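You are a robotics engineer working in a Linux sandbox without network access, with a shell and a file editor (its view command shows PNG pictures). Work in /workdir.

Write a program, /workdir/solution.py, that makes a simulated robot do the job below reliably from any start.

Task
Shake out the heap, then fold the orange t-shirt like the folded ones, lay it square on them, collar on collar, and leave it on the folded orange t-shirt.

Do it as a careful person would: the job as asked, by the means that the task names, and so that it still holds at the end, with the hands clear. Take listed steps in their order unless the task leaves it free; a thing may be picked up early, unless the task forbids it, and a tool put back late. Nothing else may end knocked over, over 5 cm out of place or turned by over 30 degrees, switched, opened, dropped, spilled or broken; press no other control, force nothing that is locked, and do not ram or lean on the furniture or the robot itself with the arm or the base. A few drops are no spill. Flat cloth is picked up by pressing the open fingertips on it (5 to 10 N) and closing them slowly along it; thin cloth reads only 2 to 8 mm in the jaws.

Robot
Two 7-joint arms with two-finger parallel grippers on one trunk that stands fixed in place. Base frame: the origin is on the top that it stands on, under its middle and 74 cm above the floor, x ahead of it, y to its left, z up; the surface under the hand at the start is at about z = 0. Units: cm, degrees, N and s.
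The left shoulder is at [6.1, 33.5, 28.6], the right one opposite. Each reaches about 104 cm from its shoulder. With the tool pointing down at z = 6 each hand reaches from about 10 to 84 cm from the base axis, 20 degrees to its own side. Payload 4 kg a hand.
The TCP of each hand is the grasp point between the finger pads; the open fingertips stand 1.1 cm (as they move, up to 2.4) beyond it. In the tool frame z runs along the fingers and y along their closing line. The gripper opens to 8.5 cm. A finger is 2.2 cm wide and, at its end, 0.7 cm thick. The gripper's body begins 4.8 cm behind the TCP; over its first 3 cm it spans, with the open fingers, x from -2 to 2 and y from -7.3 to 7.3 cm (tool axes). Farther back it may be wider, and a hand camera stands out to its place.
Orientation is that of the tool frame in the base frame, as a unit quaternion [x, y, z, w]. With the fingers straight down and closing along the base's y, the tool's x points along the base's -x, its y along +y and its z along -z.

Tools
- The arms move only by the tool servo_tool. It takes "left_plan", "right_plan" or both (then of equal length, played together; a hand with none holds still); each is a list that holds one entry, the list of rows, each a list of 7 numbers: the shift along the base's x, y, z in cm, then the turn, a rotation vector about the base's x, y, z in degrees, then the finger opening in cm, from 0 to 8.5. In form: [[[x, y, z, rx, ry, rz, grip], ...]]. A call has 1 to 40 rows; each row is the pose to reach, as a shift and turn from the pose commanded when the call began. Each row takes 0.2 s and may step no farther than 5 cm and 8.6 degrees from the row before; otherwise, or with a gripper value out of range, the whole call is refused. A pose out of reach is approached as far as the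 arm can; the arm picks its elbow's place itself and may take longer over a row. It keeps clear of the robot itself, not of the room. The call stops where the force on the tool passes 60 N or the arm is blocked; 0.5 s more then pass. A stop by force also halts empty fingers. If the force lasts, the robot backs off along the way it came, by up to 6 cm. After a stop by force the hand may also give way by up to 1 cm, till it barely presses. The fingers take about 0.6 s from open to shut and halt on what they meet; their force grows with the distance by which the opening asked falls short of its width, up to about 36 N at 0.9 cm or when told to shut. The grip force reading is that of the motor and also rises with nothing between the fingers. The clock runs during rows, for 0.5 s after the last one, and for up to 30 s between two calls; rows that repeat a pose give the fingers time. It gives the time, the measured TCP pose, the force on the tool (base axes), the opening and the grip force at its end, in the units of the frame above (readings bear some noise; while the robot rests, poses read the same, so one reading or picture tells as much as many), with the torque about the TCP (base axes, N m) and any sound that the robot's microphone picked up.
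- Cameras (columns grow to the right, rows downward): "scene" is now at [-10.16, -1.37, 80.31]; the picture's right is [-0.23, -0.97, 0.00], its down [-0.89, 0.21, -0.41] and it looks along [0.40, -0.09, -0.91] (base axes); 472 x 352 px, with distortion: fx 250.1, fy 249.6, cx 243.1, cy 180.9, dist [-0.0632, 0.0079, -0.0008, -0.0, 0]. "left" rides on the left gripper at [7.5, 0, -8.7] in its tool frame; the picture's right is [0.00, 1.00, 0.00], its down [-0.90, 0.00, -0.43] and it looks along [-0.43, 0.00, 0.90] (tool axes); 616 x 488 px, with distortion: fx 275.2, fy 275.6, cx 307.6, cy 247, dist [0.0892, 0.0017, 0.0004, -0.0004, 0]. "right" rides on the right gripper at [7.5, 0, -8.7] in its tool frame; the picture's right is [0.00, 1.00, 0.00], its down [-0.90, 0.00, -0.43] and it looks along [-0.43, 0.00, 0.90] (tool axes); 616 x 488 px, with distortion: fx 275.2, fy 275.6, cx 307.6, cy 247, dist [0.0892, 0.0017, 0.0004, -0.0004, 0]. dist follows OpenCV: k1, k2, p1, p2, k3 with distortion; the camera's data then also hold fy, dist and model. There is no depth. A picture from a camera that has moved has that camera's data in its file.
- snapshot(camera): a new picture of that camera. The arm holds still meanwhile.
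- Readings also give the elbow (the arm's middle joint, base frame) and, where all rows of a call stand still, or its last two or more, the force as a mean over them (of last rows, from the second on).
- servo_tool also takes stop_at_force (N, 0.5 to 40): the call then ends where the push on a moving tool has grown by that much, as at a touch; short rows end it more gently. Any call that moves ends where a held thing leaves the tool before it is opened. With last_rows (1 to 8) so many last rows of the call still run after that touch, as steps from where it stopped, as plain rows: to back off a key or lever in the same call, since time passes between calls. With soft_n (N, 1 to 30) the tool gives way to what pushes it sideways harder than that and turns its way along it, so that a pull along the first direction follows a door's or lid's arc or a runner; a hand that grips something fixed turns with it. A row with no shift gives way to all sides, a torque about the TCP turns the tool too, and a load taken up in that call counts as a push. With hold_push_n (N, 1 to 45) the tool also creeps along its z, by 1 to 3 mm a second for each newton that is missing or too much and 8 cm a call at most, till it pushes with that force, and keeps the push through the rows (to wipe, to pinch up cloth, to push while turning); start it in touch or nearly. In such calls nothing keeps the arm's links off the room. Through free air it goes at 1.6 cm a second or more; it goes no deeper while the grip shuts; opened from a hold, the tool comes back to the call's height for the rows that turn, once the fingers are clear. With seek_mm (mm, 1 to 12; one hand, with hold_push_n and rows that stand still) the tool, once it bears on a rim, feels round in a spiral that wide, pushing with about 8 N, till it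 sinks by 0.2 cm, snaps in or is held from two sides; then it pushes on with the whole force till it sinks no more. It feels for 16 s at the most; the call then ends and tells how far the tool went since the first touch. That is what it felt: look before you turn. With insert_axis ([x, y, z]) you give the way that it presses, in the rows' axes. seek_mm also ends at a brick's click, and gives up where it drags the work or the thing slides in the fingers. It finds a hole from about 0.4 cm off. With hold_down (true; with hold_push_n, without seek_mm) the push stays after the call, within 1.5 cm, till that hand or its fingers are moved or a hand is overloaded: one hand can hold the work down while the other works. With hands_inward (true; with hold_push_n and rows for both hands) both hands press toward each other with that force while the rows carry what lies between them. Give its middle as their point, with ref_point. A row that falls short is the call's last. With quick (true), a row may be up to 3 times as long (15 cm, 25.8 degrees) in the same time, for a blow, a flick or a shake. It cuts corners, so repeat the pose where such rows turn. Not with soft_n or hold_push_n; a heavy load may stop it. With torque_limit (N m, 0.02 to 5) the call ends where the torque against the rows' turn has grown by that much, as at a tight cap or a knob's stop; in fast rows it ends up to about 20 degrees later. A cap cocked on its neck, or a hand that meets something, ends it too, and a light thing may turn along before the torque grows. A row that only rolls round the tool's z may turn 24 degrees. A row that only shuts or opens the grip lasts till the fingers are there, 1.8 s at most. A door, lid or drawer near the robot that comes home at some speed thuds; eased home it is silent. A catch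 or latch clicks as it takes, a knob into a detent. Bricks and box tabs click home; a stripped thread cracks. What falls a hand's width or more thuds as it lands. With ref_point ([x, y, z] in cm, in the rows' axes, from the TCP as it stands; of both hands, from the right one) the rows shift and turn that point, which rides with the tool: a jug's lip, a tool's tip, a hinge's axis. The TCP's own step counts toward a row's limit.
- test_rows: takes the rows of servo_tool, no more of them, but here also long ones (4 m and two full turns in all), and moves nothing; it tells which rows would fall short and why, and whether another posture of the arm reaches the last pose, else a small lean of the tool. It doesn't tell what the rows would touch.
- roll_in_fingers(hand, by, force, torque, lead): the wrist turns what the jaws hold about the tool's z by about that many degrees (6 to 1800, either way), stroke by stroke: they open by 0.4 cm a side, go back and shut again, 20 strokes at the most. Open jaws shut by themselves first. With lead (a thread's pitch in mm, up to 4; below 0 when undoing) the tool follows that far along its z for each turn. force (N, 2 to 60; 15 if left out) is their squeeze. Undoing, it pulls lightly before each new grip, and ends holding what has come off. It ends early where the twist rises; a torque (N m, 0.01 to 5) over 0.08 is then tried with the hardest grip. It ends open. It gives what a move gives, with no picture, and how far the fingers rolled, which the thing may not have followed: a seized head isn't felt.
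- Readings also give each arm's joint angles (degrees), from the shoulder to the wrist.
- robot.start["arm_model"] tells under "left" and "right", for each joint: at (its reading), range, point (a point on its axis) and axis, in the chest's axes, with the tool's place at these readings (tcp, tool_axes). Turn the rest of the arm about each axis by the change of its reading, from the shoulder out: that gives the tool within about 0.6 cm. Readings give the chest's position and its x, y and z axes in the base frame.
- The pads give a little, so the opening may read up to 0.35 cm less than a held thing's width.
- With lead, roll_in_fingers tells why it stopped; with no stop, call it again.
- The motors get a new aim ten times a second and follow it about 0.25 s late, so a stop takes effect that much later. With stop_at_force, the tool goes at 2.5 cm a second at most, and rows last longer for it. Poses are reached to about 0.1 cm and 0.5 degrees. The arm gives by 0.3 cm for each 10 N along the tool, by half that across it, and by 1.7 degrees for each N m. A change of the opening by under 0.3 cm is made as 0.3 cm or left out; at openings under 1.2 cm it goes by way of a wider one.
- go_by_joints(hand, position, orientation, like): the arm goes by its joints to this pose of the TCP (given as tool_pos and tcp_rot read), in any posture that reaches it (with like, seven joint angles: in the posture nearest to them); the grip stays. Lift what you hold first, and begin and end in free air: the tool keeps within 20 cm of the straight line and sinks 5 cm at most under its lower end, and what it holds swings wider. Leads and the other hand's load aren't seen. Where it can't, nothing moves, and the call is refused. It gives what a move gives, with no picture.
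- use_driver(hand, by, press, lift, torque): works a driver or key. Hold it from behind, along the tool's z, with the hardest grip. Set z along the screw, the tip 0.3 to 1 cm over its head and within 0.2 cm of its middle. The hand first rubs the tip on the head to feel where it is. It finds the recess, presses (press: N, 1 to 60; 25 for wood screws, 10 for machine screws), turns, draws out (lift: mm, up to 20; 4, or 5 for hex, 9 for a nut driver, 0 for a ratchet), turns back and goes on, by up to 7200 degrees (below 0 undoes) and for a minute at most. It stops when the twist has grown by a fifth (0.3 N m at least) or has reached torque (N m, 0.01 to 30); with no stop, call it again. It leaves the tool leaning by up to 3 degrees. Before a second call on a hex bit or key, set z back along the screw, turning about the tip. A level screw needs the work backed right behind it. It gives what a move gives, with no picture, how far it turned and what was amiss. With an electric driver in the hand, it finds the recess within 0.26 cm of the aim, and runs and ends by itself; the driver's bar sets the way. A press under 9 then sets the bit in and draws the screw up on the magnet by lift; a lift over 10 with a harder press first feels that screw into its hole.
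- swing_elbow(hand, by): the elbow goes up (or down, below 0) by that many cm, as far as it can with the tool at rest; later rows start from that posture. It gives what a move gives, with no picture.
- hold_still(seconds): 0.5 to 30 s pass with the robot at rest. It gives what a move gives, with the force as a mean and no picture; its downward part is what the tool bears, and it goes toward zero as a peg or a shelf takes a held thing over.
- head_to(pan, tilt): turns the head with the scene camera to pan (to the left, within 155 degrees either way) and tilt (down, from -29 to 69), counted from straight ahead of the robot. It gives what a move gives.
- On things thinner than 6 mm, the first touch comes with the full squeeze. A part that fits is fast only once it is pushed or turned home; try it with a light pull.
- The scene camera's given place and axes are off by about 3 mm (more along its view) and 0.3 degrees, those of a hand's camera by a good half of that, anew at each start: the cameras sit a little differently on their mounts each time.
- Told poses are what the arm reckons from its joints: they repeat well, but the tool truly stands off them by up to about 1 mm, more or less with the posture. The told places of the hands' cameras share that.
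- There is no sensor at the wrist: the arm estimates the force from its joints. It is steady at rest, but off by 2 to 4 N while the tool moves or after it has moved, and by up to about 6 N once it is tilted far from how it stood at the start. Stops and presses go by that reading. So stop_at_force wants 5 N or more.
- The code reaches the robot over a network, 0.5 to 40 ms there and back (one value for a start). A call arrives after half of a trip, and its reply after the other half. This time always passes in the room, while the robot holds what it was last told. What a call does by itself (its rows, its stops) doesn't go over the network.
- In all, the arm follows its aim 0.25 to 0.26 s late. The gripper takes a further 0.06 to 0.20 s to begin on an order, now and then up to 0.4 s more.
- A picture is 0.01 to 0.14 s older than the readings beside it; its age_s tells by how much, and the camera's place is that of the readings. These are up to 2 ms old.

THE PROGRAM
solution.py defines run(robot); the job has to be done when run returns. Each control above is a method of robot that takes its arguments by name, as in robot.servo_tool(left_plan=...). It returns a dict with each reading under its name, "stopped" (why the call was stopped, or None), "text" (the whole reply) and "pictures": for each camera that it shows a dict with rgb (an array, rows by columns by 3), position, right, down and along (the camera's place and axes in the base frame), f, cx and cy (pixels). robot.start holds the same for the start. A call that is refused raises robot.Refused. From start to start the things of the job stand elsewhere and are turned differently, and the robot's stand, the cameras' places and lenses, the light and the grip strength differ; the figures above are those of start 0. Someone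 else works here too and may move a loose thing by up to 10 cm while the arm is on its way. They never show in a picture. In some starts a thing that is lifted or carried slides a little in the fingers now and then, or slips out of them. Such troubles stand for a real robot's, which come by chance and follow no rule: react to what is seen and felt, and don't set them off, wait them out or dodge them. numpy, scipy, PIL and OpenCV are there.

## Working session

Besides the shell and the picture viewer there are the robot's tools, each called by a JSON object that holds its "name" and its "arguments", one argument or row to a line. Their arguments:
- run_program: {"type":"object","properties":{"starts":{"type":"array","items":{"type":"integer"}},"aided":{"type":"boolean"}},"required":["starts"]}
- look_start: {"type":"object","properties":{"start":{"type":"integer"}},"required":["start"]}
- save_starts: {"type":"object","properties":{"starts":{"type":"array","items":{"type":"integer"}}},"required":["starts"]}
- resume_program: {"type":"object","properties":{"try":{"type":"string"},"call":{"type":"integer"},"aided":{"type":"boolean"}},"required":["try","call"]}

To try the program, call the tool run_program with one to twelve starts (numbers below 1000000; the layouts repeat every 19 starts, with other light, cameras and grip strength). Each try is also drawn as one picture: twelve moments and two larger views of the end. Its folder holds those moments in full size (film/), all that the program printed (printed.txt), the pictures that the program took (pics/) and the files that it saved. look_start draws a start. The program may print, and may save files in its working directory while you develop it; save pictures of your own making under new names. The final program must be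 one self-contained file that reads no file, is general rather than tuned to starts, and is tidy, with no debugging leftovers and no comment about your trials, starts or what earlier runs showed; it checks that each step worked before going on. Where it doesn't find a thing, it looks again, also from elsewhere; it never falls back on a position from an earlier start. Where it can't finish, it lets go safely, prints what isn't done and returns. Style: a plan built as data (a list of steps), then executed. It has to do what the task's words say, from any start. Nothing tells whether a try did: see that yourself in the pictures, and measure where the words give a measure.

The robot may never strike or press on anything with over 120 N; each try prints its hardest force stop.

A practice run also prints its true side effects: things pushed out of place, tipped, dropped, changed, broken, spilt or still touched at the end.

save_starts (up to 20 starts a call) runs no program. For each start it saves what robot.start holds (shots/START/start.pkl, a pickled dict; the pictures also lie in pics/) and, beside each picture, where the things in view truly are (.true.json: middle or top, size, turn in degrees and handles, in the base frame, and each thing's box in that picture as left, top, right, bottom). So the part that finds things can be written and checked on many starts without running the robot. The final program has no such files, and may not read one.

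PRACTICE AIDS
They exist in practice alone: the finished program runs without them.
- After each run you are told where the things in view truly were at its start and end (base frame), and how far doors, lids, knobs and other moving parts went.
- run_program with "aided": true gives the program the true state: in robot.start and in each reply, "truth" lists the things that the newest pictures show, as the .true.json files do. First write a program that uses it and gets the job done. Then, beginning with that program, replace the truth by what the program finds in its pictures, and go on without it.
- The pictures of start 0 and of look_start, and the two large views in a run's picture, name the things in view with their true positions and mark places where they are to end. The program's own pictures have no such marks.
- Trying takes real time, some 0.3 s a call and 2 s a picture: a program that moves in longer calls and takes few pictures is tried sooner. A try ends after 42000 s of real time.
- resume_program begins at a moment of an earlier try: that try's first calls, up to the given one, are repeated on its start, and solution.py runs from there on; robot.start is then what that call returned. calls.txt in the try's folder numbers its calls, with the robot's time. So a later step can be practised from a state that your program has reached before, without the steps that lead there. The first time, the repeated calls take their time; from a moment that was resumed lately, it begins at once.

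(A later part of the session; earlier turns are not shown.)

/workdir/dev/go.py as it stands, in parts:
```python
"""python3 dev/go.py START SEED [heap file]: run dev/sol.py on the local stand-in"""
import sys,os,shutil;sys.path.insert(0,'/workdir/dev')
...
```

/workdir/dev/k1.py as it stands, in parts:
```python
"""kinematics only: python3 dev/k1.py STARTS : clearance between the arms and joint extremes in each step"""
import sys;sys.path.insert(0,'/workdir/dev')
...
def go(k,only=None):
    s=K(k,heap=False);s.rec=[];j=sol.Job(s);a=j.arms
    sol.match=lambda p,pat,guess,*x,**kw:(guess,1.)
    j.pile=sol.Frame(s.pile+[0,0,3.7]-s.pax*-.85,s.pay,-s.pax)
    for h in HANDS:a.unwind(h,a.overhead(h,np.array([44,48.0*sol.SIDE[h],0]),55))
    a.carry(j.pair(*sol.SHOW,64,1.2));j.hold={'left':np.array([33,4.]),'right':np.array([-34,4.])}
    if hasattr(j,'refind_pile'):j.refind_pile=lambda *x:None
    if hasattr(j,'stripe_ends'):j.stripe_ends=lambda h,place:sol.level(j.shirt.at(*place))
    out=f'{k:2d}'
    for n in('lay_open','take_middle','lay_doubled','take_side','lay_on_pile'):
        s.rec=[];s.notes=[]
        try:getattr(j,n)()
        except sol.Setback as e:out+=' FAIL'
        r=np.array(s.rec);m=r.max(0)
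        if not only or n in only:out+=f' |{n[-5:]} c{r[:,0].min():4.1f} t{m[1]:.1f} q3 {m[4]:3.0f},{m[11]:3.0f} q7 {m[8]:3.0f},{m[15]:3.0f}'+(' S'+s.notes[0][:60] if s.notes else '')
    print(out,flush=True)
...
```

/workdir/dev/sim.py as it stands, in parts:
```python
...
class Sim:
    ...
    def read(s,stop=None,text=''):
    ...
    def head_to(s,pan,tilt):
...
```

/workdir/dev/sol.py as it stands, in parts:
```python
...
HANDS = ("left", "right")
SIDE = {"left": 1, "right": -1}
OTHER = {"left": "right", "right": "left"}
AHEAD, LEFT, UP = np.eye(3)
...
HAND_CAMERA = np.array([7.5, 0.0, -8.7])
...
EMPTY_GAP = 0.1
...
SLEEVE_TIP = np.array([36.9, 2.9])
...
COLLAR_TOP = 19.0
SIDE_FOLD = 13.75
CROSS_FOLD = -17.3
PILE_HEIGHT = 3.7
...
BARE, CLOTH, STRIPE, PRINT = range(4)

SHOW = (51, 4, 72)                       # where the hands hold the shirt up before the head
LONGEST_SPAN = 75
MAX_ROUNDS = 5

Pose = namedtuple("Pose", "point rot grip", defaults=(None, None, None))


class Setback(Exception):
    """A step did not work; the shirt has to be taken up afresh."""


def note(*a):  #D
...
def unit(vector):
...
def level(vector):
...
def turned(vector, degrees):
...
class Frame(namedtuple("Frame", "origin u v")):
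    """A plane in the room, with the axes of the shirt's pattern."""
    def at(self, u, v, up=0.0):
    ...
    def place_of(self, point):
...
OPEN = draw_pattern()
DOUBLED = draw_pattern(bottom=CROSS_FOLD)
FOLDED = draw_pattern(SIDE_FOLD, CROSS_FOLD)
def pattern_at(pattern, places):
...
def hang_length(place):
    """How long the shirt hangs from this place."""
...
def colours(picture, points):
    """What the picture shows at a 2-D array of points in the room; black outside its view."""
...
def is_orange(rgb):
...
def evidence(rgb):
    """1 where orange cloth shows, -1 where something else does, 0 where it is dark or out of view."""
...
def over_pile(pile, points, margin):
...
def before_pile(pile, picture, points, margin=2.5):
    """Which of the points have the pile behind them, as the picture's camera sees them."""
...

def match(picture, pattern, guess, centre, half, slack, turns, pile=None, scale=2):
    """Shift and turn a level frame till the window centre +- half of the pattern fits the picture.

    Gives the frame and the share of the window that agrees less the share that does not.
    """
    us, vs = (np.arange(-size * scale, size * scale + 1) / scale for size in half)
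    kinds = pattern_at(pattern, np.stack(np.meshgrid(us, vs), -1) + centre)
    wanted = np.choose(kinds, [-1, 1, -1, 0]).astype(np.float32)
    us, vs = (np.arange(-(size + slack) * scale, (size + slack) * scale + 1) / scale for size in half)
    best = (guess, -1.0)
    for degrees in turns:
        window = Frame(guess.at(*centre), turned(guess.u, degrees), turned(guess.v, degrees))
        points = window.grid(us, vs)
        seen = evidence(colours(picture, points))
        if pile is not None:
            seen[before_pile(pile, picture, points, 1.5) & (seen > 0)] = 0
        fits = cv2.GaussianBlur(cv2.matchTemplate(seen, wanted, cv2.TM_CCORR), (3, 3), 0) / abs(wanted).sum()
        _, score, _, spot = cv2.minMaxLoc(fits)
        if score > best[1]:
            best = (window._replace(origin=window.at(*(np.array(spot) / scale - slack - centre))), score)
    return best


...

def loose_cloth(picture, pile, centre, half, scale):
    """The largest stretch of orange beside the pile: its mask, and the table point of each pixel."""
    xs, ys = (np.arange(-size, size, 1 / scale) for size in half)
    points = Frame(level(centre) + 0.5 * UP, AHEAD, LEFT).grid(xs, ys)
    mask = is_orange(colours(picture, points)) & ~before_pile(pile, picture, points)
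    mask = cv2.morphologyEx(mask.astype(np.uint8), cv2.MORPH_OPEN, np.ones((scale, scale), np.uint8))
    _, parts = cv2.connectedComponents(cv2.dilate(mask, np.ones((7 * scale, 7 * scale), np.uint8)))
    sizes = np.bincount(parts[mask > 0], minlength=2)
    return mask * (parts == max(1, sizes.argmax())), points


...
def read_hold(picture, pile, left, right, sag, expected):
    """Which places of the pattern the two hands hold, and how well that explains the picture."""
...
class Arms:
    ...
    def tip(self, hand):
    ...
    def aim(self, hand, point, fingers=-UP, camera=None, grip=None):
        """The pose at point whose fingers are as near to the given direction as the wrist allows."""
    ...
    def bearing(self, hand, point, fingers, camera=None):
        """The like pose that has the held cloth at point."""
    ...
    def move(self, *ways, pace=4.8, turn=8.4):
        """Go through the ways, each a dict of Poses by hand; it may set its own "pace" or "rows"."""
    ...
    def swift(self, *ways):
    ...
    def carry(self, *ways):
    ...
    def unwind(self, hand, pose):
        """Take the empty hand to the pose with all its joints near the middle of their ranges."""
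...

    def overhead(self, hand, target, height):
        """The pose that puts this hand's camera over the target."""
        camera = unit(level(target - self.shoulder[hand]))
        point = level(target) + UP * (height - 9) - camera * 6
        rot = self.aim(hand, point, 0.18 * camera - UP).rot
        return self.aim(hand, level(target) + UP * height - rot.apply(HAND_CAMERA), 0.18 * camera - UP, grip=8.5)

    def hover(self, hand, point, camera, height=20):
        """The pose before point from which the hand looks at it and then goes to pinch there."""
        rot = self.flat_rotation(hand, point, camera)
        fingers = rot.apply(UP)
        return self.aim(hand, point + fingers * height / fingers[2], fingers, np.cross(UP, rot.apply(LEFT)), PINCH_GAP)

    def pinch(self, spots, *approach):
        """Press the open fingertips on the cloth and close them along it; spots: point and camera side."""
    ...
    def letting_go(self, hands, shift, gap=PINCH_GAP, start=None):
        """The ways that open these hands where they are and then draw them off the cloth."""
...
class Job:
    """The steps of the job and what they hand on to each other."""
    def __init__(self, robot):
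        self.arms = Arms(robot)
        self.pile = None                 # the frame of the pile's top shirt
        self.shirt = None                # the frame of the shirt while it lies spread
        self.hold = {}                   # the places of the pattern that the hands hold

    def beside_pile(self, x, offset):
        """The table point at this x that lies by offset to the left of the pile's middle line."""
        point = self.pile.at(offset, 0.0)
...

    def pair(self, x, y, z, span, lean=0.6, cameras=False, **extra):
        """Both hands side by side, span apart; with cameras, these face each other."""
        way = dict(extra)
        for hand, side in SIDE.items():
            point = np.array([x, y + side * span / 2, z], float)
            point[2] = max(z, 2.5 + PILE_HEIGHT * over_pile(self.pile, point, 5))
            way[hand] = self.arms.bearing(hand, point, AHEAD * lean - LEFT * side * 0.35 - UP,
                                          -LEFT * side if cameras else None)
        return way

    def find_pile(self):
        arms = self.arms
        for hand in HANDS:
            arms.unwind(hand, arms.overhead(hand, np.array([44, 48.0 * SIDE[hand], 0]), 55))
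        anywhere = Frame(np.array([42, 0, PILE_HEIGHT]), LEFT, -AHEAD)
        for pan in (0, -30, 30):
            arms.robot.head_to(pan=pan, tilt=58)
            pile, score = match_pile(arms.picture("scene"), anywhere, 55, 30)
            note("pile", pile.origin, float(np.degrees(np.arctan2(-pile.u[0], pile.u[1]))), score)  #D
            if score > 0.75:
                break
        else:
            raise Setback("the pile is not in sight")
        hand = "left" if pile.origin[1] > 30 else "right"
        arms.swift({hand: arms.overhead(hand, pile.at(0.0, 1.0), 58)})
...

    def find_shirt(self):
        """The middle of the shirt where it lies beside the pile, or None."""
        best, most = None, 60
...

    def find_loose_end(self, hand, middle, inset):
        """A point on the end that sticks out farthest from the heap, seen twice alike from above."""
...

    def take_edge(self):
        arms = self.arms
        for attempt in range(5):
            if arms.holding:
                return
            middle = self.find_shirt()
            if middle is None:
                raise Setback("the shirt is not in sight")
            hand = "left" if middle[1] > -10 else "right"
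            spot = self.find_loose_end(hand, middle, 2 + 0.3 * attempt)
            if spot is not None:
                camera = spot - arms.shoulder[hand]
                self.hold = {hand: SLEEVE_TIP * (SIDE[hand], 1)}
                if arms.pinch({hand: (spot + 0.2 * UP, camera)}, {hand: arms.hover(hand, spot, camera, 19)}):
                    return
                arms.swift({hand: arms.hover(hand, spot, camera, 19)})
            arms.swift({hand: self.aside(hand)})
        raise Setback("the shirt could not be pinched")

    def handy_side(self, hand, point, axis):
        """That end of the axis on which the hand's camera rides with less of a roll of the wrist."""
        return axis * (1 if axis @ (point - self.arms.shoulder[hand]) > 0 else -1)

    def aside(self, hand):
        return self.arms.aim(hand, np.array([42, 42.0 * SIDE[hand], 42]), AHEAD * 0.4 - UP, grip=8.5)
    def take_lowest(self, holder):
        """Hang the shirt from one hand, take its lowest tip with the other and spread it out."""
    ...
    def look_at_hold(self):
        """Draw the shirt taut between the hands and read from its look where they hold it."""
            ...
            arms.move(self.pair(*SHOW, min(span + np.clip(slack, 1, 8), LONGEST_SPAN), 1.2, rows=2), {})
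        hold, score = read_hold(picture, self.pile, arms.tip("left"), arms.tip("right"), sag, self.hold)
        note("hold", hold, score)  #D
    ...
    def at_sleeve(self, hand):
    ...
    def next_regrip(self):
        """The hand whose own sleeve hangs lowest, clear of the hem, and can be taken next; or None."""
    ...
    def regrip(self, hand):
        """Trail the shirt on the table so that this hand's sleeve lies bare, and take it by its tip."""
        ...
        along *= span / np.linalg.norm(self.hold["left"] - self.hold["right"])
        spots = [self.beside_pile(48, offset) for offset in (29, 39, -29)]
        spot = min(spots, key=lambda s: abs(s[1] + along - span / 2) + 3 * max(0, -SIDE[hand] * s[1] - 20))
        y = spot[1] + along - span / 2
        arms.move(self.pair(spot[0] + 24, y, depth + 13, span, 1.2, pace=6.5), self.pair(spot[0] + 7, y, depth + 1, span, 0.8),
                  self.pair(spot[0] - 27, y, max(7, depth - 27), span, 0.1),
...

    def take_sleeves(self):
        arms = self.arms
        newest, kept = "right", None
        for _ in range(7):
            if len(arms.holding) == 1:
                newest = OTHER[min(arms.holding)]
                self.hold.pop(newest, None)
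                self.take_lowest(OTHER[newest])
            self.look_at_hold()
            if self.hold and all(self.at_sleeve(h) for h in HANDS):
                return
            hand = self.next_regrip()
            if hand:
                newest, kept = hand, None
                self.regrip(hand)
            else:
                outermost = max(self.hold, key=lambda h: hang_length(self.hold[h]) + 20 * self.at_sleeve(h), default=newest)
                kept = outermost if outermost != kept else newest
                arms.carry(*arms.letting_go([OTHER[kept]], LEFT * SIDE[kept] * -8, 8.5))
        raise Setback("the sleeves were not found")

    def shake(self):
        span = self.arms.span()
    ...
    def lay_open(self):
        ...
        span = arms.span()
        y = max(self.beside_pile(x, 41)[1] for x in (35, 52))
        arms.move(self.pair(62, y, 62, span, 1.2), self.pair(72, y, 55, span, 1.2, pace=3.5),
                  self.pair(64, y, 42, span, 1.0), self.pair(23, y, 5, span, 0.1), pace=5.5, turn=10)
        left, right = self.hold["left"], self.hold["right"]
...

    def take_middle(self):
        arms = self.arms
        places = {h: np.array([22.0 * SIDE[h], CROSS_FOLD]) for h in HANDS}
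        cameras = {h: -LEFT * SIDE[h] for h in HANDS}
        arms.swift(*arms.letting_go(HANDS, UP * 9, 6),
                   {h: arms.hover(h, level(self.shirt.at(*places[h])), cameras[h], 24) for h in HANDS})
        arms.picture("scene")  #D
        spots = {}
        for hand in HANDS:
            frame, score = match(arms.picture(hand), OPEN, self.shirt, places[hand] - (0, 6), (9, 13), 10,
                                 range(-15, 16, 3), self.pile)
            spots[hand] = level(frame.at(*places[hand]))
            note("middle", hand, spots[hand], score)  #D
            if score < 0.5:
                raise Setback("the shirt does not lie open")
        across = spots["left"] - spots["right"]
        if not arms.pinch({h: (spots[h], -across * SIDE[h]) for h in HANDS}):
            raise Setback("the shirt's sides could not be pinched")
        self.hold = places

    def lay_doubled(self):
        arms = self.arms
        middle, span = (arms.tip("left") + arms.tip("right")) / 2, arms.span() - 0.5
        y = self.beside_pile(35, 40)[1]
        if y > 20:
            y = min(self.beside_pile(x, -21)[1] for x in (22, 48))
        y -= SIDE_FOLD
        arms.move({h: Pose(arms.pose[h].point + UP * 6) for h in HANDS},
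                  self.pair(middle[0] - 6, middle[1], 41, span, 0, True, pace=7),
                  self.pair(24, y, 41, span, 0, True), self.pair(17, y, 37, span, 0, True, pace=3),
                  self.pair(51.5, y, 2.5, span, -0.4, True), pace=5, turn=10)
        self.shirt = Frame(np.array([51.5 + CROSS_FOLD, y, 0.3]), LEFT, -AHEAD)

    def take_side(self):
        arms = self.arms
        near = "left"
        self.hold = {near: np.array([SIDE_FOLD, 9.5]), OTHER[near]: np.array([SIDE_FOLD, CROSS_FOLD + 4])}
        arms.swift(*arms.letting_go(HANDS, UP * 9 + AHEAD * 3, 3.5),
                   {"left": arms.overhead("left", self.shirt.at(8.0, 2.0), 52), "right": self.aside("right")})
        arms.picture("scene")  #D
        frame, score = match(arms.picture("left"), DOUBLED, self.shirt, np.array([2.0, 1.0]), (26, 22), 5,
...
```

View /workdir/pics/a.png

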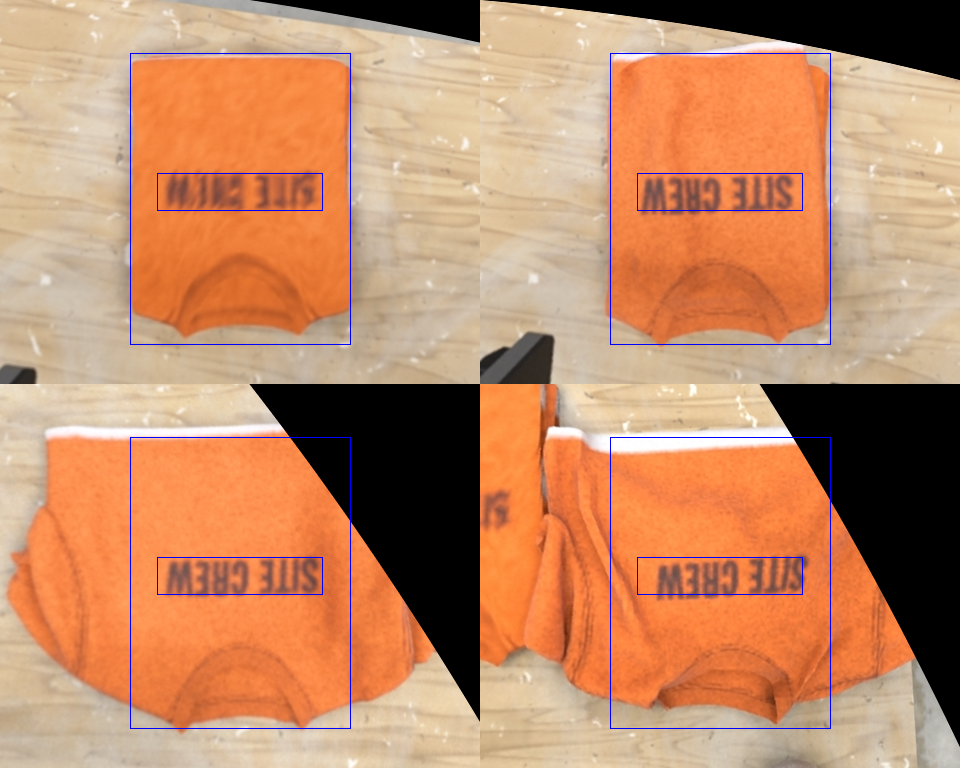

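```bash
cd /workdir; python3 - <<'E'
import re
s=open('dev/sol.py').read()
def rep(a,b,n=1):
    global s
    assert s.count(a)>=1,a
    s=s.replace(a,b)
def between(a,b,new):
    global s
    i=s.index(a);j=s.index(b,i) if b else len(s)
    s=s[:i]+new+s[j:]

rep('''SHOW = (51, 4, 72)                       # where the hands hold the shirt up before the head
LONGEST_SPAN = 75
MAX_ROUNDS = 5
''','''SHOW = (51, 4, 72)                       # where the hands hold the shirt up before the head
WORK_PLACE = 42.5                        # how far left of the pile's middle the shirt is spread
LONGEST_SPAN = 75
SLEEVE_SPAN = 61                         # the least span of a shirt held by the ends of its sleeves
MAX_ROUNDS = 6
''')
rep('''    """A step did not work; the shirt has to be taken up afresh."""
''','''    """A step did not work; the plan is gone through afresh from how things are."""
''')

between('def match(picture','def loose_cloth','''def window(half, scale):
    return np.stack(np.meshgrid(*(np.arange(-size * scale, size * scale + 1) / scale for size in half)), -1)


def slide(see, wanted, guess, centre, half, slack, turns, scale):
    """Shift and turn a level frame till the map wanted, of centre +- half, best fits see(points)."""
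    us, vs = np.moveaxis(window(np.add(half, slack), scale), -1, 0)
    best = (guess, -1.0)
    for degrees in turns:
        frame = Frame(guess.at(*centre), turned(guess.u, degrees), turned(guess.v, degrees))
        fits = cv2.matchTemplate(see(frame.at(us, vs)), wanted.astype(np.float32), cv2.TM_CCORR)
        _, score, _, spot = cv2.minMaxLoc(cv2.GaussianBlur(fits, (3, 3), 0) / abs(wanted).sum())
        if score > best[1]:
            best = (frame._replace(origin=frame.at(*(np.array(spot) / scale - slack - centre))), score)
    return best


def match(picture, pattern, guess, centre, half, slack, turns, pile=None, scale=2):
    """The frame in which a window of the pattern fits, and the share that agrees less that which does not."""
    def see(points):
        seen = evidence(colours(picture, points))
        if pile is not None:
            seen[before_pile(pile, picture, points, 1.5) & (seen > 0)] = 0
        return seen

    wanted = np.choose(pattern_at(pattern, window(half, scale) + centre), [-1, 1, -1, 0])
    return slide(see, wanted, guess, np.array(centre), half, slack, turns, scale)


def match_pile(picture, guess, slack, turn):
    rough, _ = match(picture, FOLDED, guess, (0.0, 1.0), (18, 22), slack, range(-turn, turn + 1, 5), scale=1)
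    return match(picture, FOLDED, rough, (0.0, 1.0), (18, 22), 2, np.arange(-3.5, 3.6, 0.7), scale=4)


def match_print(picture, guess, slack):
    """The frame that has the dark print in its middle, and how clearly that shows."""
    def see(points):
        red = colours(picture, points)[..., 0]
        return np.clip((1 - red / max(1, np.percentile(red, 65)) - 0.1) / 0.25, 0, 1).astype(np.float32)

    inside = pattern_at(OPEN, window((12, 4), 4)) == PRINT
    return slide(see, inside - inside.mean(), guess, np.zeros(2), (12, 4), slack, np.arange(-10, 10.1, 1), 4)


def frames_apart(one, other):
    """How far apart two frames put the corners of a folded shirt."""
    corners = np.meshgrid([-SIDE_FOLD, SIDE_FOLD], [CROSS_FOLD, COLLAR_TOP])
    return np.linalg.norm(level(one.at(*corners) - other.at(*corners)), axis=-1).max()


def overhang(picture, pile, margin):
    """The area of orange cloth that shows farther than margin beyond the pile's edges."""
    points = pile.at(*np.moveaxis(window((40, 40), 4), -1, 0))
    cloth = cv2.morphologyEx(is_orange(colours(picture, points)).astype(np.uint8), cv2.MORPH_OPEN, np.ones((3, 3)))
    _, parts = cv2.connectedComponents(cloth)
    joined = np.isin(parts, parts[over_pile(pile, points, 0) & (cloth > 0)])
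    return (joined & ~over_pile(pile, points, margin)).sum() / 16


''')

between('    def overhead(self','    def hover(self','''    def overhead(self, hand, target, height):
        """The pose that puts this hand's camera over the target."""
        camera = unit(unit(level(target - self.shoulder[hand])) + AHEAD)
        fingers = 0.18 * camera - UP
        rot = self.aim(hand, level(target) + UP * (height - 9) - camera * 6, fingers, camera).rot
        return self.aim(hand, level(target) + UP * height - rot.apply(HAND_CAMERA), fingers, camera, 8.5)

''')

rep('''        self.hold = {}                   # the places of the pattern that the hands hold
''','''        self.hold = {}                   # the places of the pattern that the hands hold
        self.cameras = {}                # the sides on which the hands' cameras ride while they carry it
        self.side = 1                    # the side of the doubled shirt that is taken: 1 for its left
''')

between('    def find_pile(self)','    def find_shirt','''    def make_ready(self):
        """Leave the shirt in one hand at most, and bring the free hands up to where they see the table."""
        arms = self.arms
        arms.holding = set(sorted(h for h in arms.holding if arms.state[h + "_finger_gap"] > EMPTY_GAP)[:1])
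        for hand in sorted(set(HANDS) - arms.holding):
            if arms.pose[hand].grip < 8.5 or arms.pose[hand].point[2] < 20:
                arms.swift(*arms.letting_go([hand], UP * max(0, 24 - arms.pose[hand].point[2])), {hand: Pose(grip=8.5)})
            arms.unwind(hand, arms.overhead(hand, np.array([44, 48.0 * SIDE[hand], 0]), 55))

    def find_pile(self):
        arms = self.arms
        if self.pile is not None:
            return
        anywhere = Frame(np.array([42, 0, PILE_HEIGHT]), LEFT, -AHEAD)
        for camera, pan in (("scene", 0), ("scene", -30), ("scene", 30), ("right", 30), ("left", 30)):
            arms.robot.head_to(pan=pan, tilt=58)
            pile, score = match_pile(arms.picture(camera), anywhere, 55, 30)
            note("pile", pile.origin, float(np.degrees(np.arctan2(-pile.u[0], pile.u[1]))), score)  #D
            if score > 0.75:
                break
        else:
            raise Setback("the pile is not in sight")
        arms.swift({"right": arms.overhead("right", pile.at(0.0, 1.0), 58)})
        self.pile = pile
        self.track_pile(arms.picture("right"), 0)
        arms.robot.head_to(pan=8, tilt=41)

    def track_pile(self, picture, least):
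        """Follow the pile if the picture shows that it has moved by more than least."""
        pile, score = match_pile(picture, self.pile, 13, 15)
        note("pile", pile.origin, float(np.degrees(np.arctan2(-pile.u[0], pile.u[1]))), score, frames_apart(pile, self.pile))  #D
        if score > 0.7 and frames_apart(pile, self.pile) > least:
            self.pile = pile

''')

between('    def take_edge(self)','    def handy_side','''    def take_edge(self):
        arms = self.arms
        for attempt in range(5):
            if arms.holding:
                return
            middle = self.find_shirt()
            if middle is None and not self.hold:
                raise Setback("the shirt is not in sight")
            hand = "left" if middle is None or middle[1] > -10 else "right"
            if middle is None:
                spot = self.pile.at(10.0 - 5 * attempt, 12.0 - attempt, 0.8)
            else:
                spot = self.find_loose_end(hand, middle, 2 + 0.3 * attempt)
            if spot is not None:
                camera = spot - arms.shoulder[hand]
                self.hold = {hand: SLEEVE_TIP * (SIDE[hand], 1)}
                if arms.pinch({hand: (spot + 0.2 * UP, camera)},
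                              {hand: arms.hover(hand, spot, camera, 19), OTHER[hand]: self.aside(OTHER[hand])}):
                    return
                arms.swift({hand: arms.hover(hand, spot, camera, 19)})
            arms.swift({hand: self.aside(hand)})
        raise Setback("the shirt could not be pinched")

''')

rep('''        hold, score = read_hold(''','''        self.track_pile(picture, 4)
        hold, score = read_hold(''')
between('        spots = [self.beside_pile(48, offset)','        arms.move(self.pair(spot[0] + 24','''        y = self.beside_pile(42, WORK_PLACE)[1]
        spot = np.array([47, y + span / 2 - along, 0])
''')
between('    def take_sleeves(self)','    def shake','''    def take_sleeves(self):
        arms = self.arms
        newest, kept = "right", None
        for attempt in range(7):
            if len(arms.holding) == 1:
                newest = OTHER[min(arms.holding)]
                self.hold.pop(newest, None)
                self.take_lowest(OTHER[newest])
            self.look_at_hold()
            if self.hold and all(self.at_sleeve(h) for h in HANDS) and arms.span() > SLEEVE_SPAN - attempt:
                return
            hand = self.next_regrip()
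            if hand:
                newest, kept = hand, None
                self.regrip(hand)
            else:
                outermost = max(self.hold, key=lambda h: hang_length(self.hold[h]) + 20 * self.at_sleeve(h), default=newest)
                kept = outermost if outermost != kept else newest
                arms.carry(*arms.letting_go([OTHER[kept]], LEFT * SIDE[kept] * -8, 8.5))
        raise Setback("the sleeves were not found")

''')
rep("y = max(self.beside_pile(x, 41)[1] for x in (35, 52))","y = max(self.beside_pile(x, WORK_PLACE)[1] for x in (35, 52))")
rep("self.pair(62, y, 62, span, 1.2), self.pair(72, y, 55, span, 1.2, pace=3.5),\n                  self.pair(64, y, 42, span, 1.0), self.pair(23, y, 5, span, 0.1)",
    "self.pair(61, y, 62, span, 1.2), self.pair(70, y, 55, span, 1.2, pace=3.5),\n                  self.pair(62, y, 42, span, 1.0), self.pair(20.5, y, 5, span, 0.1)")
rep('''        point[2] = max(z, 2.5 + PILE_HEIGHT * over_pile(self.pile, point, 5))
            way[hand] = self.arms.bearing(hand, point, AHEAD * lean - LEFT * side * 0.35 - UP,
                                          -LEFT * side if cameras else None)''','''        point[2] = max(z, 2.5 + PILE_HEIGHT * over_pile(self.pile, point, 5))
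            way[hand] = self.arms.bearing(hand, point, AHEAD * lean - LEFT * side * 0.35 - UP,
                                          cameras and cameras[hand])''')
rep('''    def pair(self, x, y, z, span, lean=0.6, cameras=False, **extra):
        """Both hands side by side, span apart; with cameras, these face each other."""''','''    def pair(self, x, y, z, span, lean=0.6, cameras=None, **extra):
        """Both hands side by side, span apart, their fingers leaning ahead."""''')

between('    def take_middle(self)',None,'''    def take_middle(self):
        arms = self.arms
        places = {h: np.array([22.0 * SIDE[h], CROSS_FOLD + 0.7]) for h in HANDS}
        spots = {h: level(self.shirt.at(*places[h])) for h in HANDS}
        self.cameras = {h: self.handy_side(h, spots[h] - LEFT * 8, LEFT) for h in HANDS}
        arms.swift(*arms.letting_go(HANDS, UP * 9, 6), {h: arms.hover(h, spots[h], self.cameras[h], 24) for h in HANDS})
        arms.picture("scene")  #D
        for hand in HANDS:
            frame, score = match(arms.picture(hand), OPEN, self.shirt, places[hand] - (0, 7), (9, 13), 10,
                                 range(-15, 16, 3), self.pile)
            spots[hand] = level(frame.at(*places[hand]))
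            note("middle", hand, spots[hand], score)  #D
            if score < 0.5:
                raise Setback("the shirt does not lie open")
        across = unit(spots["left"] - spots["right"])
        if not arms.pinch({h: (spots[h], across * self.cameras[h][1]) for h in HANDS}):
            raise Setback("the shirt's sides could not be pinched")
        self.hold = places

    def lay_doubled(self):
        """Lay the shirt so that one of its side folds lies on the bare table, within reach of both hands."""
        arms = self.arms
        middle, span = (arms.tip("left") + arms.tip("right")) / 2, arms.span() - 0.5
        self.side = 1 if self.beside_pile(35, 40)[1] < 22 else -1
        y = self.beside_pile(35, 40)[1] if self.side > 0 else max(self.beside_pile(x, 22)[1] for x in (25, 50))
        y -= self.side * SIDE_FOLD
        x = min(55, self.pile.at(0.0, CROSS_FOLD)[0] + 4)

        def line(x, y, z, lean, **extra):
            return self.pair(x, y, z, span, lean, self.cameras, **extra)

        arms.move({h: Pose(arms.pose[h].point + UP * 6) for h in HANDS}, line(middle[0] - 4, middle[1], 42, 0, pace=7),
                  line(x - 27, y, 42, -0.2), line(x - 34.5, y, 37, -0.3, pace=3), line(x, y, 2.5, -0.4), pace=5, turn=10)
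        self.shirt = Frame(np.array([x + CROSS_FOLD, y, 0.3]), LEFT, -AHEAD)

    def take_side(self):
        arms = self.arms
        near = "left" if self.side > 0 else "right"
        self.hold = {near: np.array([self.side * SIDE_FOLD, 9.5]), OTHER[near]: np.array([self.side * SIDE_FOLD, -13.0])}
        arms.swift(*arms.letting_go(HANDS, UP * 9 + AHEAD * 3, 3.5), {h: Pose(arms.pose[h].point + UP * 22) for h in HANDS})
        arms.unwind("right", arms.overhead("right", self.pile.at(-4.0, 1.0), 56))
        arms.unwind("left", arms.overhead("left", self.shirt.at(5.0, 1.0), 56))
        arms.picture("scene")  #D
        self.track_pile(arms.picture("right"), 2)
        picture = arms.picture("left")
        frame, score = match(picture, DOUBLED, self.shirt, (0.0, 1.0), (18, 22), 5, np.arange(-6, 6.1, 1.5), self.pile, 3)
        printed, clear = match_print(picture, frame, 4)
        note("doubled", frame.origin, frame.u, "expected", self.shirt.origin, score, "print", frame.place_of(printed.origin), printed.u, clear, frames_apart(frame, printed))  #D
        if score < 0.6:
            raise Setback("the shirt does not lie doubled")
        self.shirt = frame
        spots = {h: (level(frame.at(*self.hold[h])) + 0.1 * UP, -frame.v) for h in HANDS}
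        arms.swift(*({h: arms.hover(h, *spots[h], 14)} for h in (near, OTHER[near])))
        if not arms.pinch(spots):
            raise Setback("the doubled shirt could not be pinched")

    def lay_on_pile(self):
        arms, pile = self.arms, self.pile

        def line(u, up, lean, **extra):
            return {**extra, **{h: arms.bearing(h, pile.at(self.side * u, self.hold[h][1], up),
                                                -UP - pile.u * lean * SIDE[h], -pile.v) for h in HANDS}}

        clear = {h: arms.bearing(h, arms.tip(h) + UP * 30, -UP - LEFT * 0.4 * SIDE[h], AHEAD) for h in HANDS}
        arms.move({h: Pose(arms.pose[h].point + UP * 6) for h in HANDS}, clear, line(16, 54, 0.7))
        arms.picture("scene")  #D
        arms.move(line(11.5, 51.3, 0.7), line(-15, 26.6, 0.6), line(12.5, 1.5, 0.2))
        arms.picture("scene")  #D
        arms.swift(*arms.letting_go(HANDS, UP * 9 + pile.u * 3 * self.side, 4))

    def check(self):
        """See from above that the shirt lies square on the pile with nothing sticking out."""
        arms, pile = self.arms, self.pile
        arms.swift({h: self.aside(h) for h in HANDS})
        arms.unwind("right", arms.overhead("right", pile.at(0.0, 1.0), 58))
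        picture = arms.picture("right")
        arms.picture("scene")  #D
        printed, clear = match_print(picture, pile._replace(origin=pile.origin + UP), 6)
        note("check", pile.place_of(printed.origin), printed.u, pile.u, clear, frames_apart(pile, printed), [overhang(picture, pile, m) for m in (1, 1.5, 2, 2.5)])  #D
        return  #D
        if clear < 0.15 or frames_apart(pile, printed) > 3:
            raise Setback("the shirt does not lie square on the pile")
        if overhang(picture, pile, 2) > 1:
            raise Setback("the shirt sticks out over the pile")

    def let_go(self):
        """Put down what is still held beside the pile and take the hands away."""
        arms = self.arms
        for _ in range(3):
            try:
                self.make_ready()
                for hand in list(arms.holding):
                    spot = self.beside_pile(40, 32 * SIDE[hand])
                    arms.carry({hand: arms.aim(hand, spot + UP * 50)}, {hand: arms.aim(hand, spot + UP * 14)})
                    arms.carry(*arms.letting_go([hand], UP * 20, 8.5))
                return
            except Setback as setback:
                print("while letting go:", setback)


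PLAN = [
    ("free the hands", Job.make_ready),
    ("find the pile", Job.find_pile),
    ("take the shirt by its edge", Job.take_edge),
    ("take it by both sleeves", Job.take_sleeves),
    ("shake it out", Job.shake),
    ("lay it open", Job.lay_open),
    ("take it by its middle", Job.take_middle),
    ("lay it down doubled", Job.lay_doubled),
    ("take it along one side", Job.take_side),
    ("fold it onto the pile", Job.lay_on_pile),
    ("check it", Job.check),
]


def run(robot):
    job = Job(robot)
    for _ in range(MAX_ROUNDS):
        for done, (name, step) in enumerate(PLAN):
            print("==", name)  #D
            try:
                step(job)
            except (Setback, robot.Refused) as setback:
                print(f"could not {name}: {setback}")
                break
        else:
            print("the shirt lies folded on the pile")
            return
    job.let_go()
    print("not done:", "; ".join(name for name, _ in PLAN[done:]))
''')
open('dev/sol.py','w').write(s)
k=open('dev/k1.py').read()
k=k.replace("    if hasattr(j,'refind_pile'):j.refind_pile=lambda *x:None\n","    j.track_pile=lambda *x:None;sol.match_print=lambda p,g,*x:(g,1.);sol.overhang=lambda *x:0\n").replace("'lay_on_pile'):","'lay_on_pile','check'):")
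open('dev/k1.py','w').write(k)
E
python3 dev/k1.py "range(19)" lay_open take_middle lay_doubled; python3 dev/k1.py "range(19)" take_side lay_on_pile check
```

```text
 0 |_open c52.5 t0.2 q3  24,  2 q7  32, 21 |iddle c26.0 t0.2 q3  30, 21 q7  82, 57 |ubled c26.0 t0.2 q3  27, 29 q7 100,122
 1 |_open c 4.9 t0.2 q3  49, 40 q7  70, 56 |iddle c 6.0 t0.2 q3  60, 65 q7  18, 45 |ubled c 7.9 t0.3 q3  64, 70 q7  43, 30
TEST would fall short {'left': [(10, 0.8, [-65, 27, -18, 52, 0, 117, -41]), (11, 1.7, [-60, 23, -9, 59, 0, 117, -36]), (12, 0.8, [-57, 23, 0, 62, 0, 117, -31])]}
TEST would fall short {'left': [(7, 0.5, [-35, 59, -6, 22, 0, 117, -58])]}
 2 |_open c14.0 t0.2 q3  48, 33 q7  44, 53 |iddle c11.4 t0.4 q3  64, 51 q7  29, 53 |ubled c12.2 t0.5 q3  61, 69 q7  55, 44 S27.1 left short (11, 1.7, [-60, 23, -9, 59, 0, 117, -36])
 3 |_open c42.4 t0.2 q3  32, 18 q7  40,  9 |iddle c26.0 t0.2 q3  41, 29 q7  99, 42 |ubled c26.0 t0.2 q3  12, 39 q7 113,101
TEST would fall short {'left': [(11, 1.7, [-58, 26, 2, 52, -2, 117, -30]), (12, 1.1, [-58, 27, 4, 55, 0, 117, -27])]}
 4 |_open c 9.6 t0.2 q3  48, 37 q7  55, 49 |iddle c 9.6 t0.3 q3  62, 54 q7  24, 49 |ubled c11.5 t0.8 q3  61, 68 q7  49, 39 S27.2 left short (11, 1.7, [-58, 26, 2, 52, -2, 117, -30])
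 5 |_open c53.3 t0.2 q3  22,  3 q7  31, 23 |iddle c26.0 t0.2 q3  28, 19 q7  80, 59 |ubled c26.0 t0.2 q3  27, 27 q7  98,121
 6 |_open c37.5 t0.2 q3  37, 24 q7  40,  5 |iddle c30.8 t0.4 q3  45, 34 q7  65, 34 |ubled c30.8 t0.2 q3  40, 47 q7  91, 96
TEST would fall short {'left': [(10, 0.7, [-65, 29, -15, 48, 0, 117, -38]), (11, 2.1, [-57, 24, -1, 56, -1, 117, -32]), (12, 1.2, [-57, 24, 2, 59, 0, 117, -29])]}
 7 |_open c10.6 t0.2 q3  48, 36 q7  52, 50 |iddle c10.6 t0.3 q3  63, 55 q7  25, 50 |ubled c12.1 t0.7 q3  61, 70 q7  50, 41 S27.4 left short (11, 2.1, [-57, 24, -1, 56, -1, 117, -32])
 8 |_open c40.3 t0.2 q3  34, 21 q7  42,  8 |iddle c26.0 t0.2 q3  43, 31 q7 105, 39 |ubled c26.0 t0.2 q3  12, 42 q7 116,104
TEST would fall short {'left': [(13, 0.5, [-59, 32, 11, 49, 0, 117, -19]), (14, 0.9, [-57, 33, 18, 52, 0, 117, -13])]}
 9 |_open c 7.1 t0.2 q3  49, 38 q7  62, 46 |iddle c 7.5 t0.2 q3  61, 60 q7  19, 46 |ubled c 9.1 t0.6 q3  61, 68 q7  44, 34 S27.8 left short (14, 0.9, [-57, 33, 18, 52, 0, 117, -13])
TEST would fall short {'left': [(10, 0.7, [-65, 27, -17, 50, 0, 117, -40]), (11, 1.8, [-58, 23, -3, 58, -1, 117, -34]), (12, 0.9, [-57, 23, 1, 61, 0, 117, -30])]}
10 |_open c11.9 t0.2 q3  48, 35 q7  49, 51 |iddle c11.9 t0.4 q3  63, 53 q7  27, 51 |ubled c12.7 t0.6 q3  61, 70 q7  54, 42 S27.3 left short (11, 1.8, [-58, 23, -3, 58, -1, 117, -34])
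11 |_open c39.2 t0.2 q3  35, 22 q7  41,  6 |iddle c26.0 t0.2 q3  44, 32 q7 107, 37 |ubled c26.0 t0.2 q3   9, 44 q7 118, 96
12 |_open c48.5 t0.2 q3  28,  7 q7  35, 16 |iddle c26.0 t0.2 q3  35, 24 q7  88, 51 |ubled c26.0 t0.2 q3  19, 32 q7 105,110
TEST would fall short {'left': [(11, 0.6, [-64, 19, -21, 65, 0, 117, -45])]}
TEST would fall short {'left': [(7, 1.1, [-32, 57, -9, 29, 0, 117, -62])]}
13 |_open c18.5 t0.2 q3  47, 30 q7  35, 58 |iddle c12.4 t0.5 q3  64, 53 q7  32, 58 |ubled c15.5 t1.3 q3  59, 74 q7  64, 47 S27.2 left short (11, 0.6, [-64, 19, -21, 65, 0, 117, -45])
14 |_open c48.3 t0.2 q3  28,  8 q7  35, 16 |iddle c26.0 t0.2 q3  35, 24 q7  88, 51 |ubled c26.0 t0.2 q3  22, 33 q7 105,115
15 |_open c41.1 t0.2 q3  33, 19 q7  41,  8 |iddle c26.0 t0.2 q3  42, 30 q7 103, 40 |ubled c26.0 t0.2 q3  10, 41 q7 115, 99
TEST would fall short {'left': [(11, 1.3, [-61, 20, -3, 63, 0, 117, -30])]}
TEST would fall short {'left': [(7, 1.3, [-36, 56, -5, 30, 0, 117, -54])]}
16 |_open c12.4 t0.2 q3  48, 35 q7  47, 52 |iddle c12.4 t0.4 q3  64, 52 q7  28, 52 |ubled c12.7 t0.7 q3  61, 71 q7  50, 42 S27.8 left short (11, 1.3, [-61, 20, -3, 63, 0, 117, -30])
17 |_open c49.4 t0.2 q3  27,  6 q7  34, 18 |iddle c26.0 t0.2 q3  33, 23 q7  86, 52 |ubled c26.0 t0.2 q3  21, 32 q7 103,111
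18 |_open c40.8 t0.2 q3  34, 20 q7  41,  8 |iddle c26.0 t0.2 q3  43, 30 q7 104, 40 |ubled c26.0 t0.2 q3  10, 41 q7 116, 99
 0 |_side c 7.6 t0.2 q3  34, 17 q7  81,105 |_pile c 5.0 t0.2 q3  47, 37 q7 106, 47 |check c 9.2 t0.3 q3  39, 22 q7  98,  7
 1 |_side c-5.5 t0.2 q3  27, 69 q7  47, 78 |_pile c-5.3 t0.2 q3  11, 42 q7  27, 79 |check c11.5 t0.2 q3  27, 37 q7  13, 58
TEST would fall short {'left': [(10, 0.8, [-65, 27, -18, 52, 0, 117, -41]), (11, 1.7, [-60, 23, -9, 59, 0, 117, -36]), (12, 0.8, [-57, 23, 0, 62, 0, 117, -31])]}
TEST would fall short {'left': [(7, 0.5, [-35, 59, -6, 22, 0, 117, -58])]}
 2 |_side c 3.7 t0.2 q3  13, 62 q7  58, 82 S33.0 left short (7, 0.5, [-35, 59, -6, 22, 0, 117, -58]) |_pile c 4.4 t0.2 q3  26, 49 q7  32, 82 |check c 9.8 t0.2 q3  20, 52 q7  32, 38
 3 |_side c 7.2 t0.2 q3  30, 26 q7  95, 90 |_pile c 8.7 t0.2 q3  50, 46 q7  81, 57 |check c12.6 t0.2 q3  41, 28 q7  72, 25
TEST would fall short {'left': [(11, 1.7, [-58, 26, 2, 52, -2, 117, -30]), (12, 1.1, [-58, 27, 4, 55, 0, 117, -27])]}
 4 |_side c-4.7 t0.2 q3  18, 65 q7  54, 90 |_pile c-1.7 t0.2 q3  18, 41 q7  27, 89 |check c11.8 t0.2 q3  21, 38 q7  26, 43
 5 |_side c 7.4 t0.2 q3  34, 18 q7  81,105 |_pile c 4.4 t0.2 q3  47, 37 q7  94, 48 |check c10.0 t0.2 q3  36, 22 q7  90,  7
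 6 |_side c 8.7 t0.2 q3  26, 31 q7  77, 83 |_pile c 9.3 t0.2 q3  42, 39 q7  71, 53 |check c11.5 t0.2 q3  33, 17 q7  63, 19
TEST would fall short {'left': [(10, 0.7, [-65, 29, -15, 48, 0, 117, -38]), (11, 2.1, [-57, 24, -1, 56, -1, 117, -32]), (12, 1.2, [-57, 24, 2, 59, 0, 117, -29])]}
 7 |_side c 3.1 t0.2 q3  16, 64 q7  56, 79 |_pile c 3.8 t0.2 q3  17, 39 q7  40, 79 |check c13.8 t0.2 q3  19, 30 q7  38, 34
 8 |_side c 8.3 t0.2 q3  30, 24 q7  95, 90 |_pile c 9.2 t0.2 q3  50, 40 q7  91, 53 |check c10.6 t0.3 q3  42, 20 q7  83, 13
TEST would fall short {'left': [(13, 0.5, [-59, 32, 11, 49, 0, 117, -19]), (14, 0.9, [-57, 33, 18, 52, 0, 117, -13])]}
 9 |_side c-6.2 t0.2 q3  24, 67 q7  49, 84 |_pile c-5.0 t0.2 q3  16, 53 q7  23,102 |check c10.1 t0.4 q3  25, 56 q7  19, 73
TEST would fall short {'left': [(10, 0.7, [-65, 27, -17, 50, 0, 117, -40]), (11, 1.8, [-58, 23, -3, 58, -1, 117, -34]), (12, 0.9, [-57, 23, 1, 61, 0, 117, -30])]}
10 |_side c 3.5 t0.2 q3  14, 63 q7  57, 81 |_pile c 4.2 t0.2 q3  19, 42 q7  41, 80 |check c13.4 t0.2 q3  19, 36 q7  39, 35
11 |_side c 8.3 t0.2 q3  27, 29 q7  99, 85 |_pile c 9.3 t0.2 q3  38, 35 q7  60, 54 |check c13.9 t0.2 q3  23, 16 q7  42, 25
12 |_side c 8.5 t0.2 q3  33, 16 q7  89, 98 |_pile c 9.3 t0.2 q3  44, 33 q7  72, 49 |check c11.4 t0.2 q3  28, 13 q7  64, 10
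TEST would fall short {'left': [(11, 0.6, [-64, 19, -21, 65, 0, 117, -45])]}
TEST would fall short {'left': [(7, 1.1, [-32, 57, -9, 29, 0, 117, -62])]}
13 |_side c 6.0 t0.2 q3  18, 60 q7  64, 82 S33.6 left short (7, 1.1, [-32, 57, -9, 29, 0, 117, -62]) |_pile c 6.8 t0.2 q3  30, 36 q7  38, 81 |check c10.6 t0.4 q3  15, 28 q7  38, 28
14 |_side c 8.7 t0.2 q3  33, 14 q7  86,100 |_pile c 9.3 t0.2 q3  46, 33 q7  85, 47 |check c10.1 t0.2 q3  33, 13 q7  81,  4
15 |_side c 8.7 t0.2 q3  29, 25 q7  97, 88 |_pile c 9.3 t0.2 q3  40, 34 q7  63, 52 |check c13.0 t0.2 q3  24, 14 q7  50, 19
TEST would fall short {'left': [(11, 1.3, [-61, 20, -3, 63, 0, 117, -30])]}
TEST would fall short {'left': [(7, 1.3, [-36, 56, -5, 30, 0, 117, -54])]}
16 |_side c 2.4 t0.2 q3  14, 62 q7  54, 90 S33.7 left short (7, 1.3, [-36, 56, -5, 30, 0, 117, -54]) |_pile c 2.9 t0.6 q3  25, 58 q7  55, 90 |check c12.1 t0.2 q3  20, 41 q7  53, 38
17 |_side c 7.9 t0.2 q3  33, 18 q7  88, 99 |_pile c 8.6 t0.2 q3  46, 35 q7  73, 51 |check c11.9 t0.2 q3  30, 17 q7  66, 13
18 |_side c 7.8 t0.2 q3  28, 26 q7  98, 87 |_pile c 9.3 t0.2 q3  45, 42 q7  70, 55 |check c12.7 t0.2 q3  35, 22 q7  62, 24
```

```bash
cd /workdir; python3 - <<'E'
s=open('dev/sol.py').read()
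s=s.replace("for h in (near, OTHER[near])))","for h in HANDS))").replace("line(x - 27, y, 42, -0.2), line(x - 34.5, y, 37, -0.3, pace=3)","line(x - 27, y, 42, 0), line(x - 34.5, y, 37, 0, pace=3)")
open('dev/sol.py','w').write(s)
E
python3 dev/k1.py "[0,3,6,1,2,4,7,9,10,13,16]" lay_doubled take_side lay_on_pile
```

```text
 0 |ubled c26.0 t0.2 q3  32, 29 q7 100,129 |_side c 7.6 t0.2 q3  34, 17 q7  79,107 |_pile c 5.0 t0.2 q3  47, 37 q7 106, 47
 3 |ubled c26.0 t0.2 q3  15, 39 q7 113,107 |_side c 7.2 t0.2 q3  30, 26 q7  94, 91 |_pile c 8.7 t0.2 q3  50, 46 q7  81, 57
 6 |ubled c30.8 t0.2 q3  40, 47 q7  97,101 |_side c 8.7 t0.2 q3  26, 30 q7  78, 84 |_pile c 9.3 t0.2 q3  42, 39 q7  71, 53
 1 |ubled c 8.7 t0.4 q3  60, 65 q7  52, 30 |_side c-5.5 t0.2 q3  27, 70 q7  52, 78 |_pile c-5.3 t0.2 q3  11, 42 q7  27, 79
TEST would fall short {'left': [(7, 0.5, [-35, 59, -6, 22, 0, 117, -58])]}
 2 |ubled c12.2 t0.3 q3  61, 63 q7  51, 44 |_side c 3.7 t0.2 q3  13, 62 q7  58, 82 S32.8 left short (7, 0.5, [-35, 59, -6, 22, 0, 117, -58]) |_pile c 4.4 t0.2 q3  26, 49 q7  32, 82
TEST would fall short {'left': [(11, 0.9, [-77, 29, -26, 51, 0, 117, -38])]}
 4 |ubled c11.5 t0.5 q3  61, 63 q7  59, 38 S27.2 left short (11, 0.9, [-77, 29, -26, 51, 0, 117, -38]) |_side c-4.7 t0.2 q3  18, 66 q7  59, 90 |_pile c-1.7 t0.2 q3  18, 41 q7  27, 89
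 7 |ubled c12.1 t0.8 q3  61, 64 q7  62, 40 |_side c 3.1 t0.2 q3  22, 65 q7  62, 79 |_pile c 3.8 t0.2 q3  17, 39 q7  40, 79
 9 |ubled c 7.6 t0.5 q3  60, 64 q7  42, 34 |_side c-6.2 t0.2 q3  24, 68 q7  48, 84 |_pile c-5.0 t0.2 q3  16, 53 q7  23,102
10 |ubled c12.7 t0.4 q3  61, 65 q7  53, 42 |_side c 3.5 t0.2 q3  14, 64 q7  57, 81 |_pile c 4.2 t0.2 q3  19, 42 q7  41, 80
TEST would fall short {'left': [(7, 1.1, [-32, 57, -9, 29, 0, 117, -62])]}
13 |ubled c15.5 t1.3 q3  59, 70 q7  67, 46 |_side c 6.0 t0.2 q3  25, 61 q7  67, 82 S33.8 left short (7, 1.1, [-32, 57, -9, 29, 0, 117, -62]) |_pile c 6.8 t0.2 q3  30, 36 q7  38, 81
TEST would fall short {'left': [(7, 1.3, [-36, 56, -5, 30, 0, 117, -54])]}
16 |ubled c10.5 t0.2 q3  61, 65 q7  45, 42 |_side c 2.4 t0.2 q3  16, 63 q7  54, 90 S33.5 left short (7, 1.3, [-36, 56, -5, 30, 0, 117, -54]) |_pile c 2.9 t0.6 q3  25, 58 q7  55, 90
```

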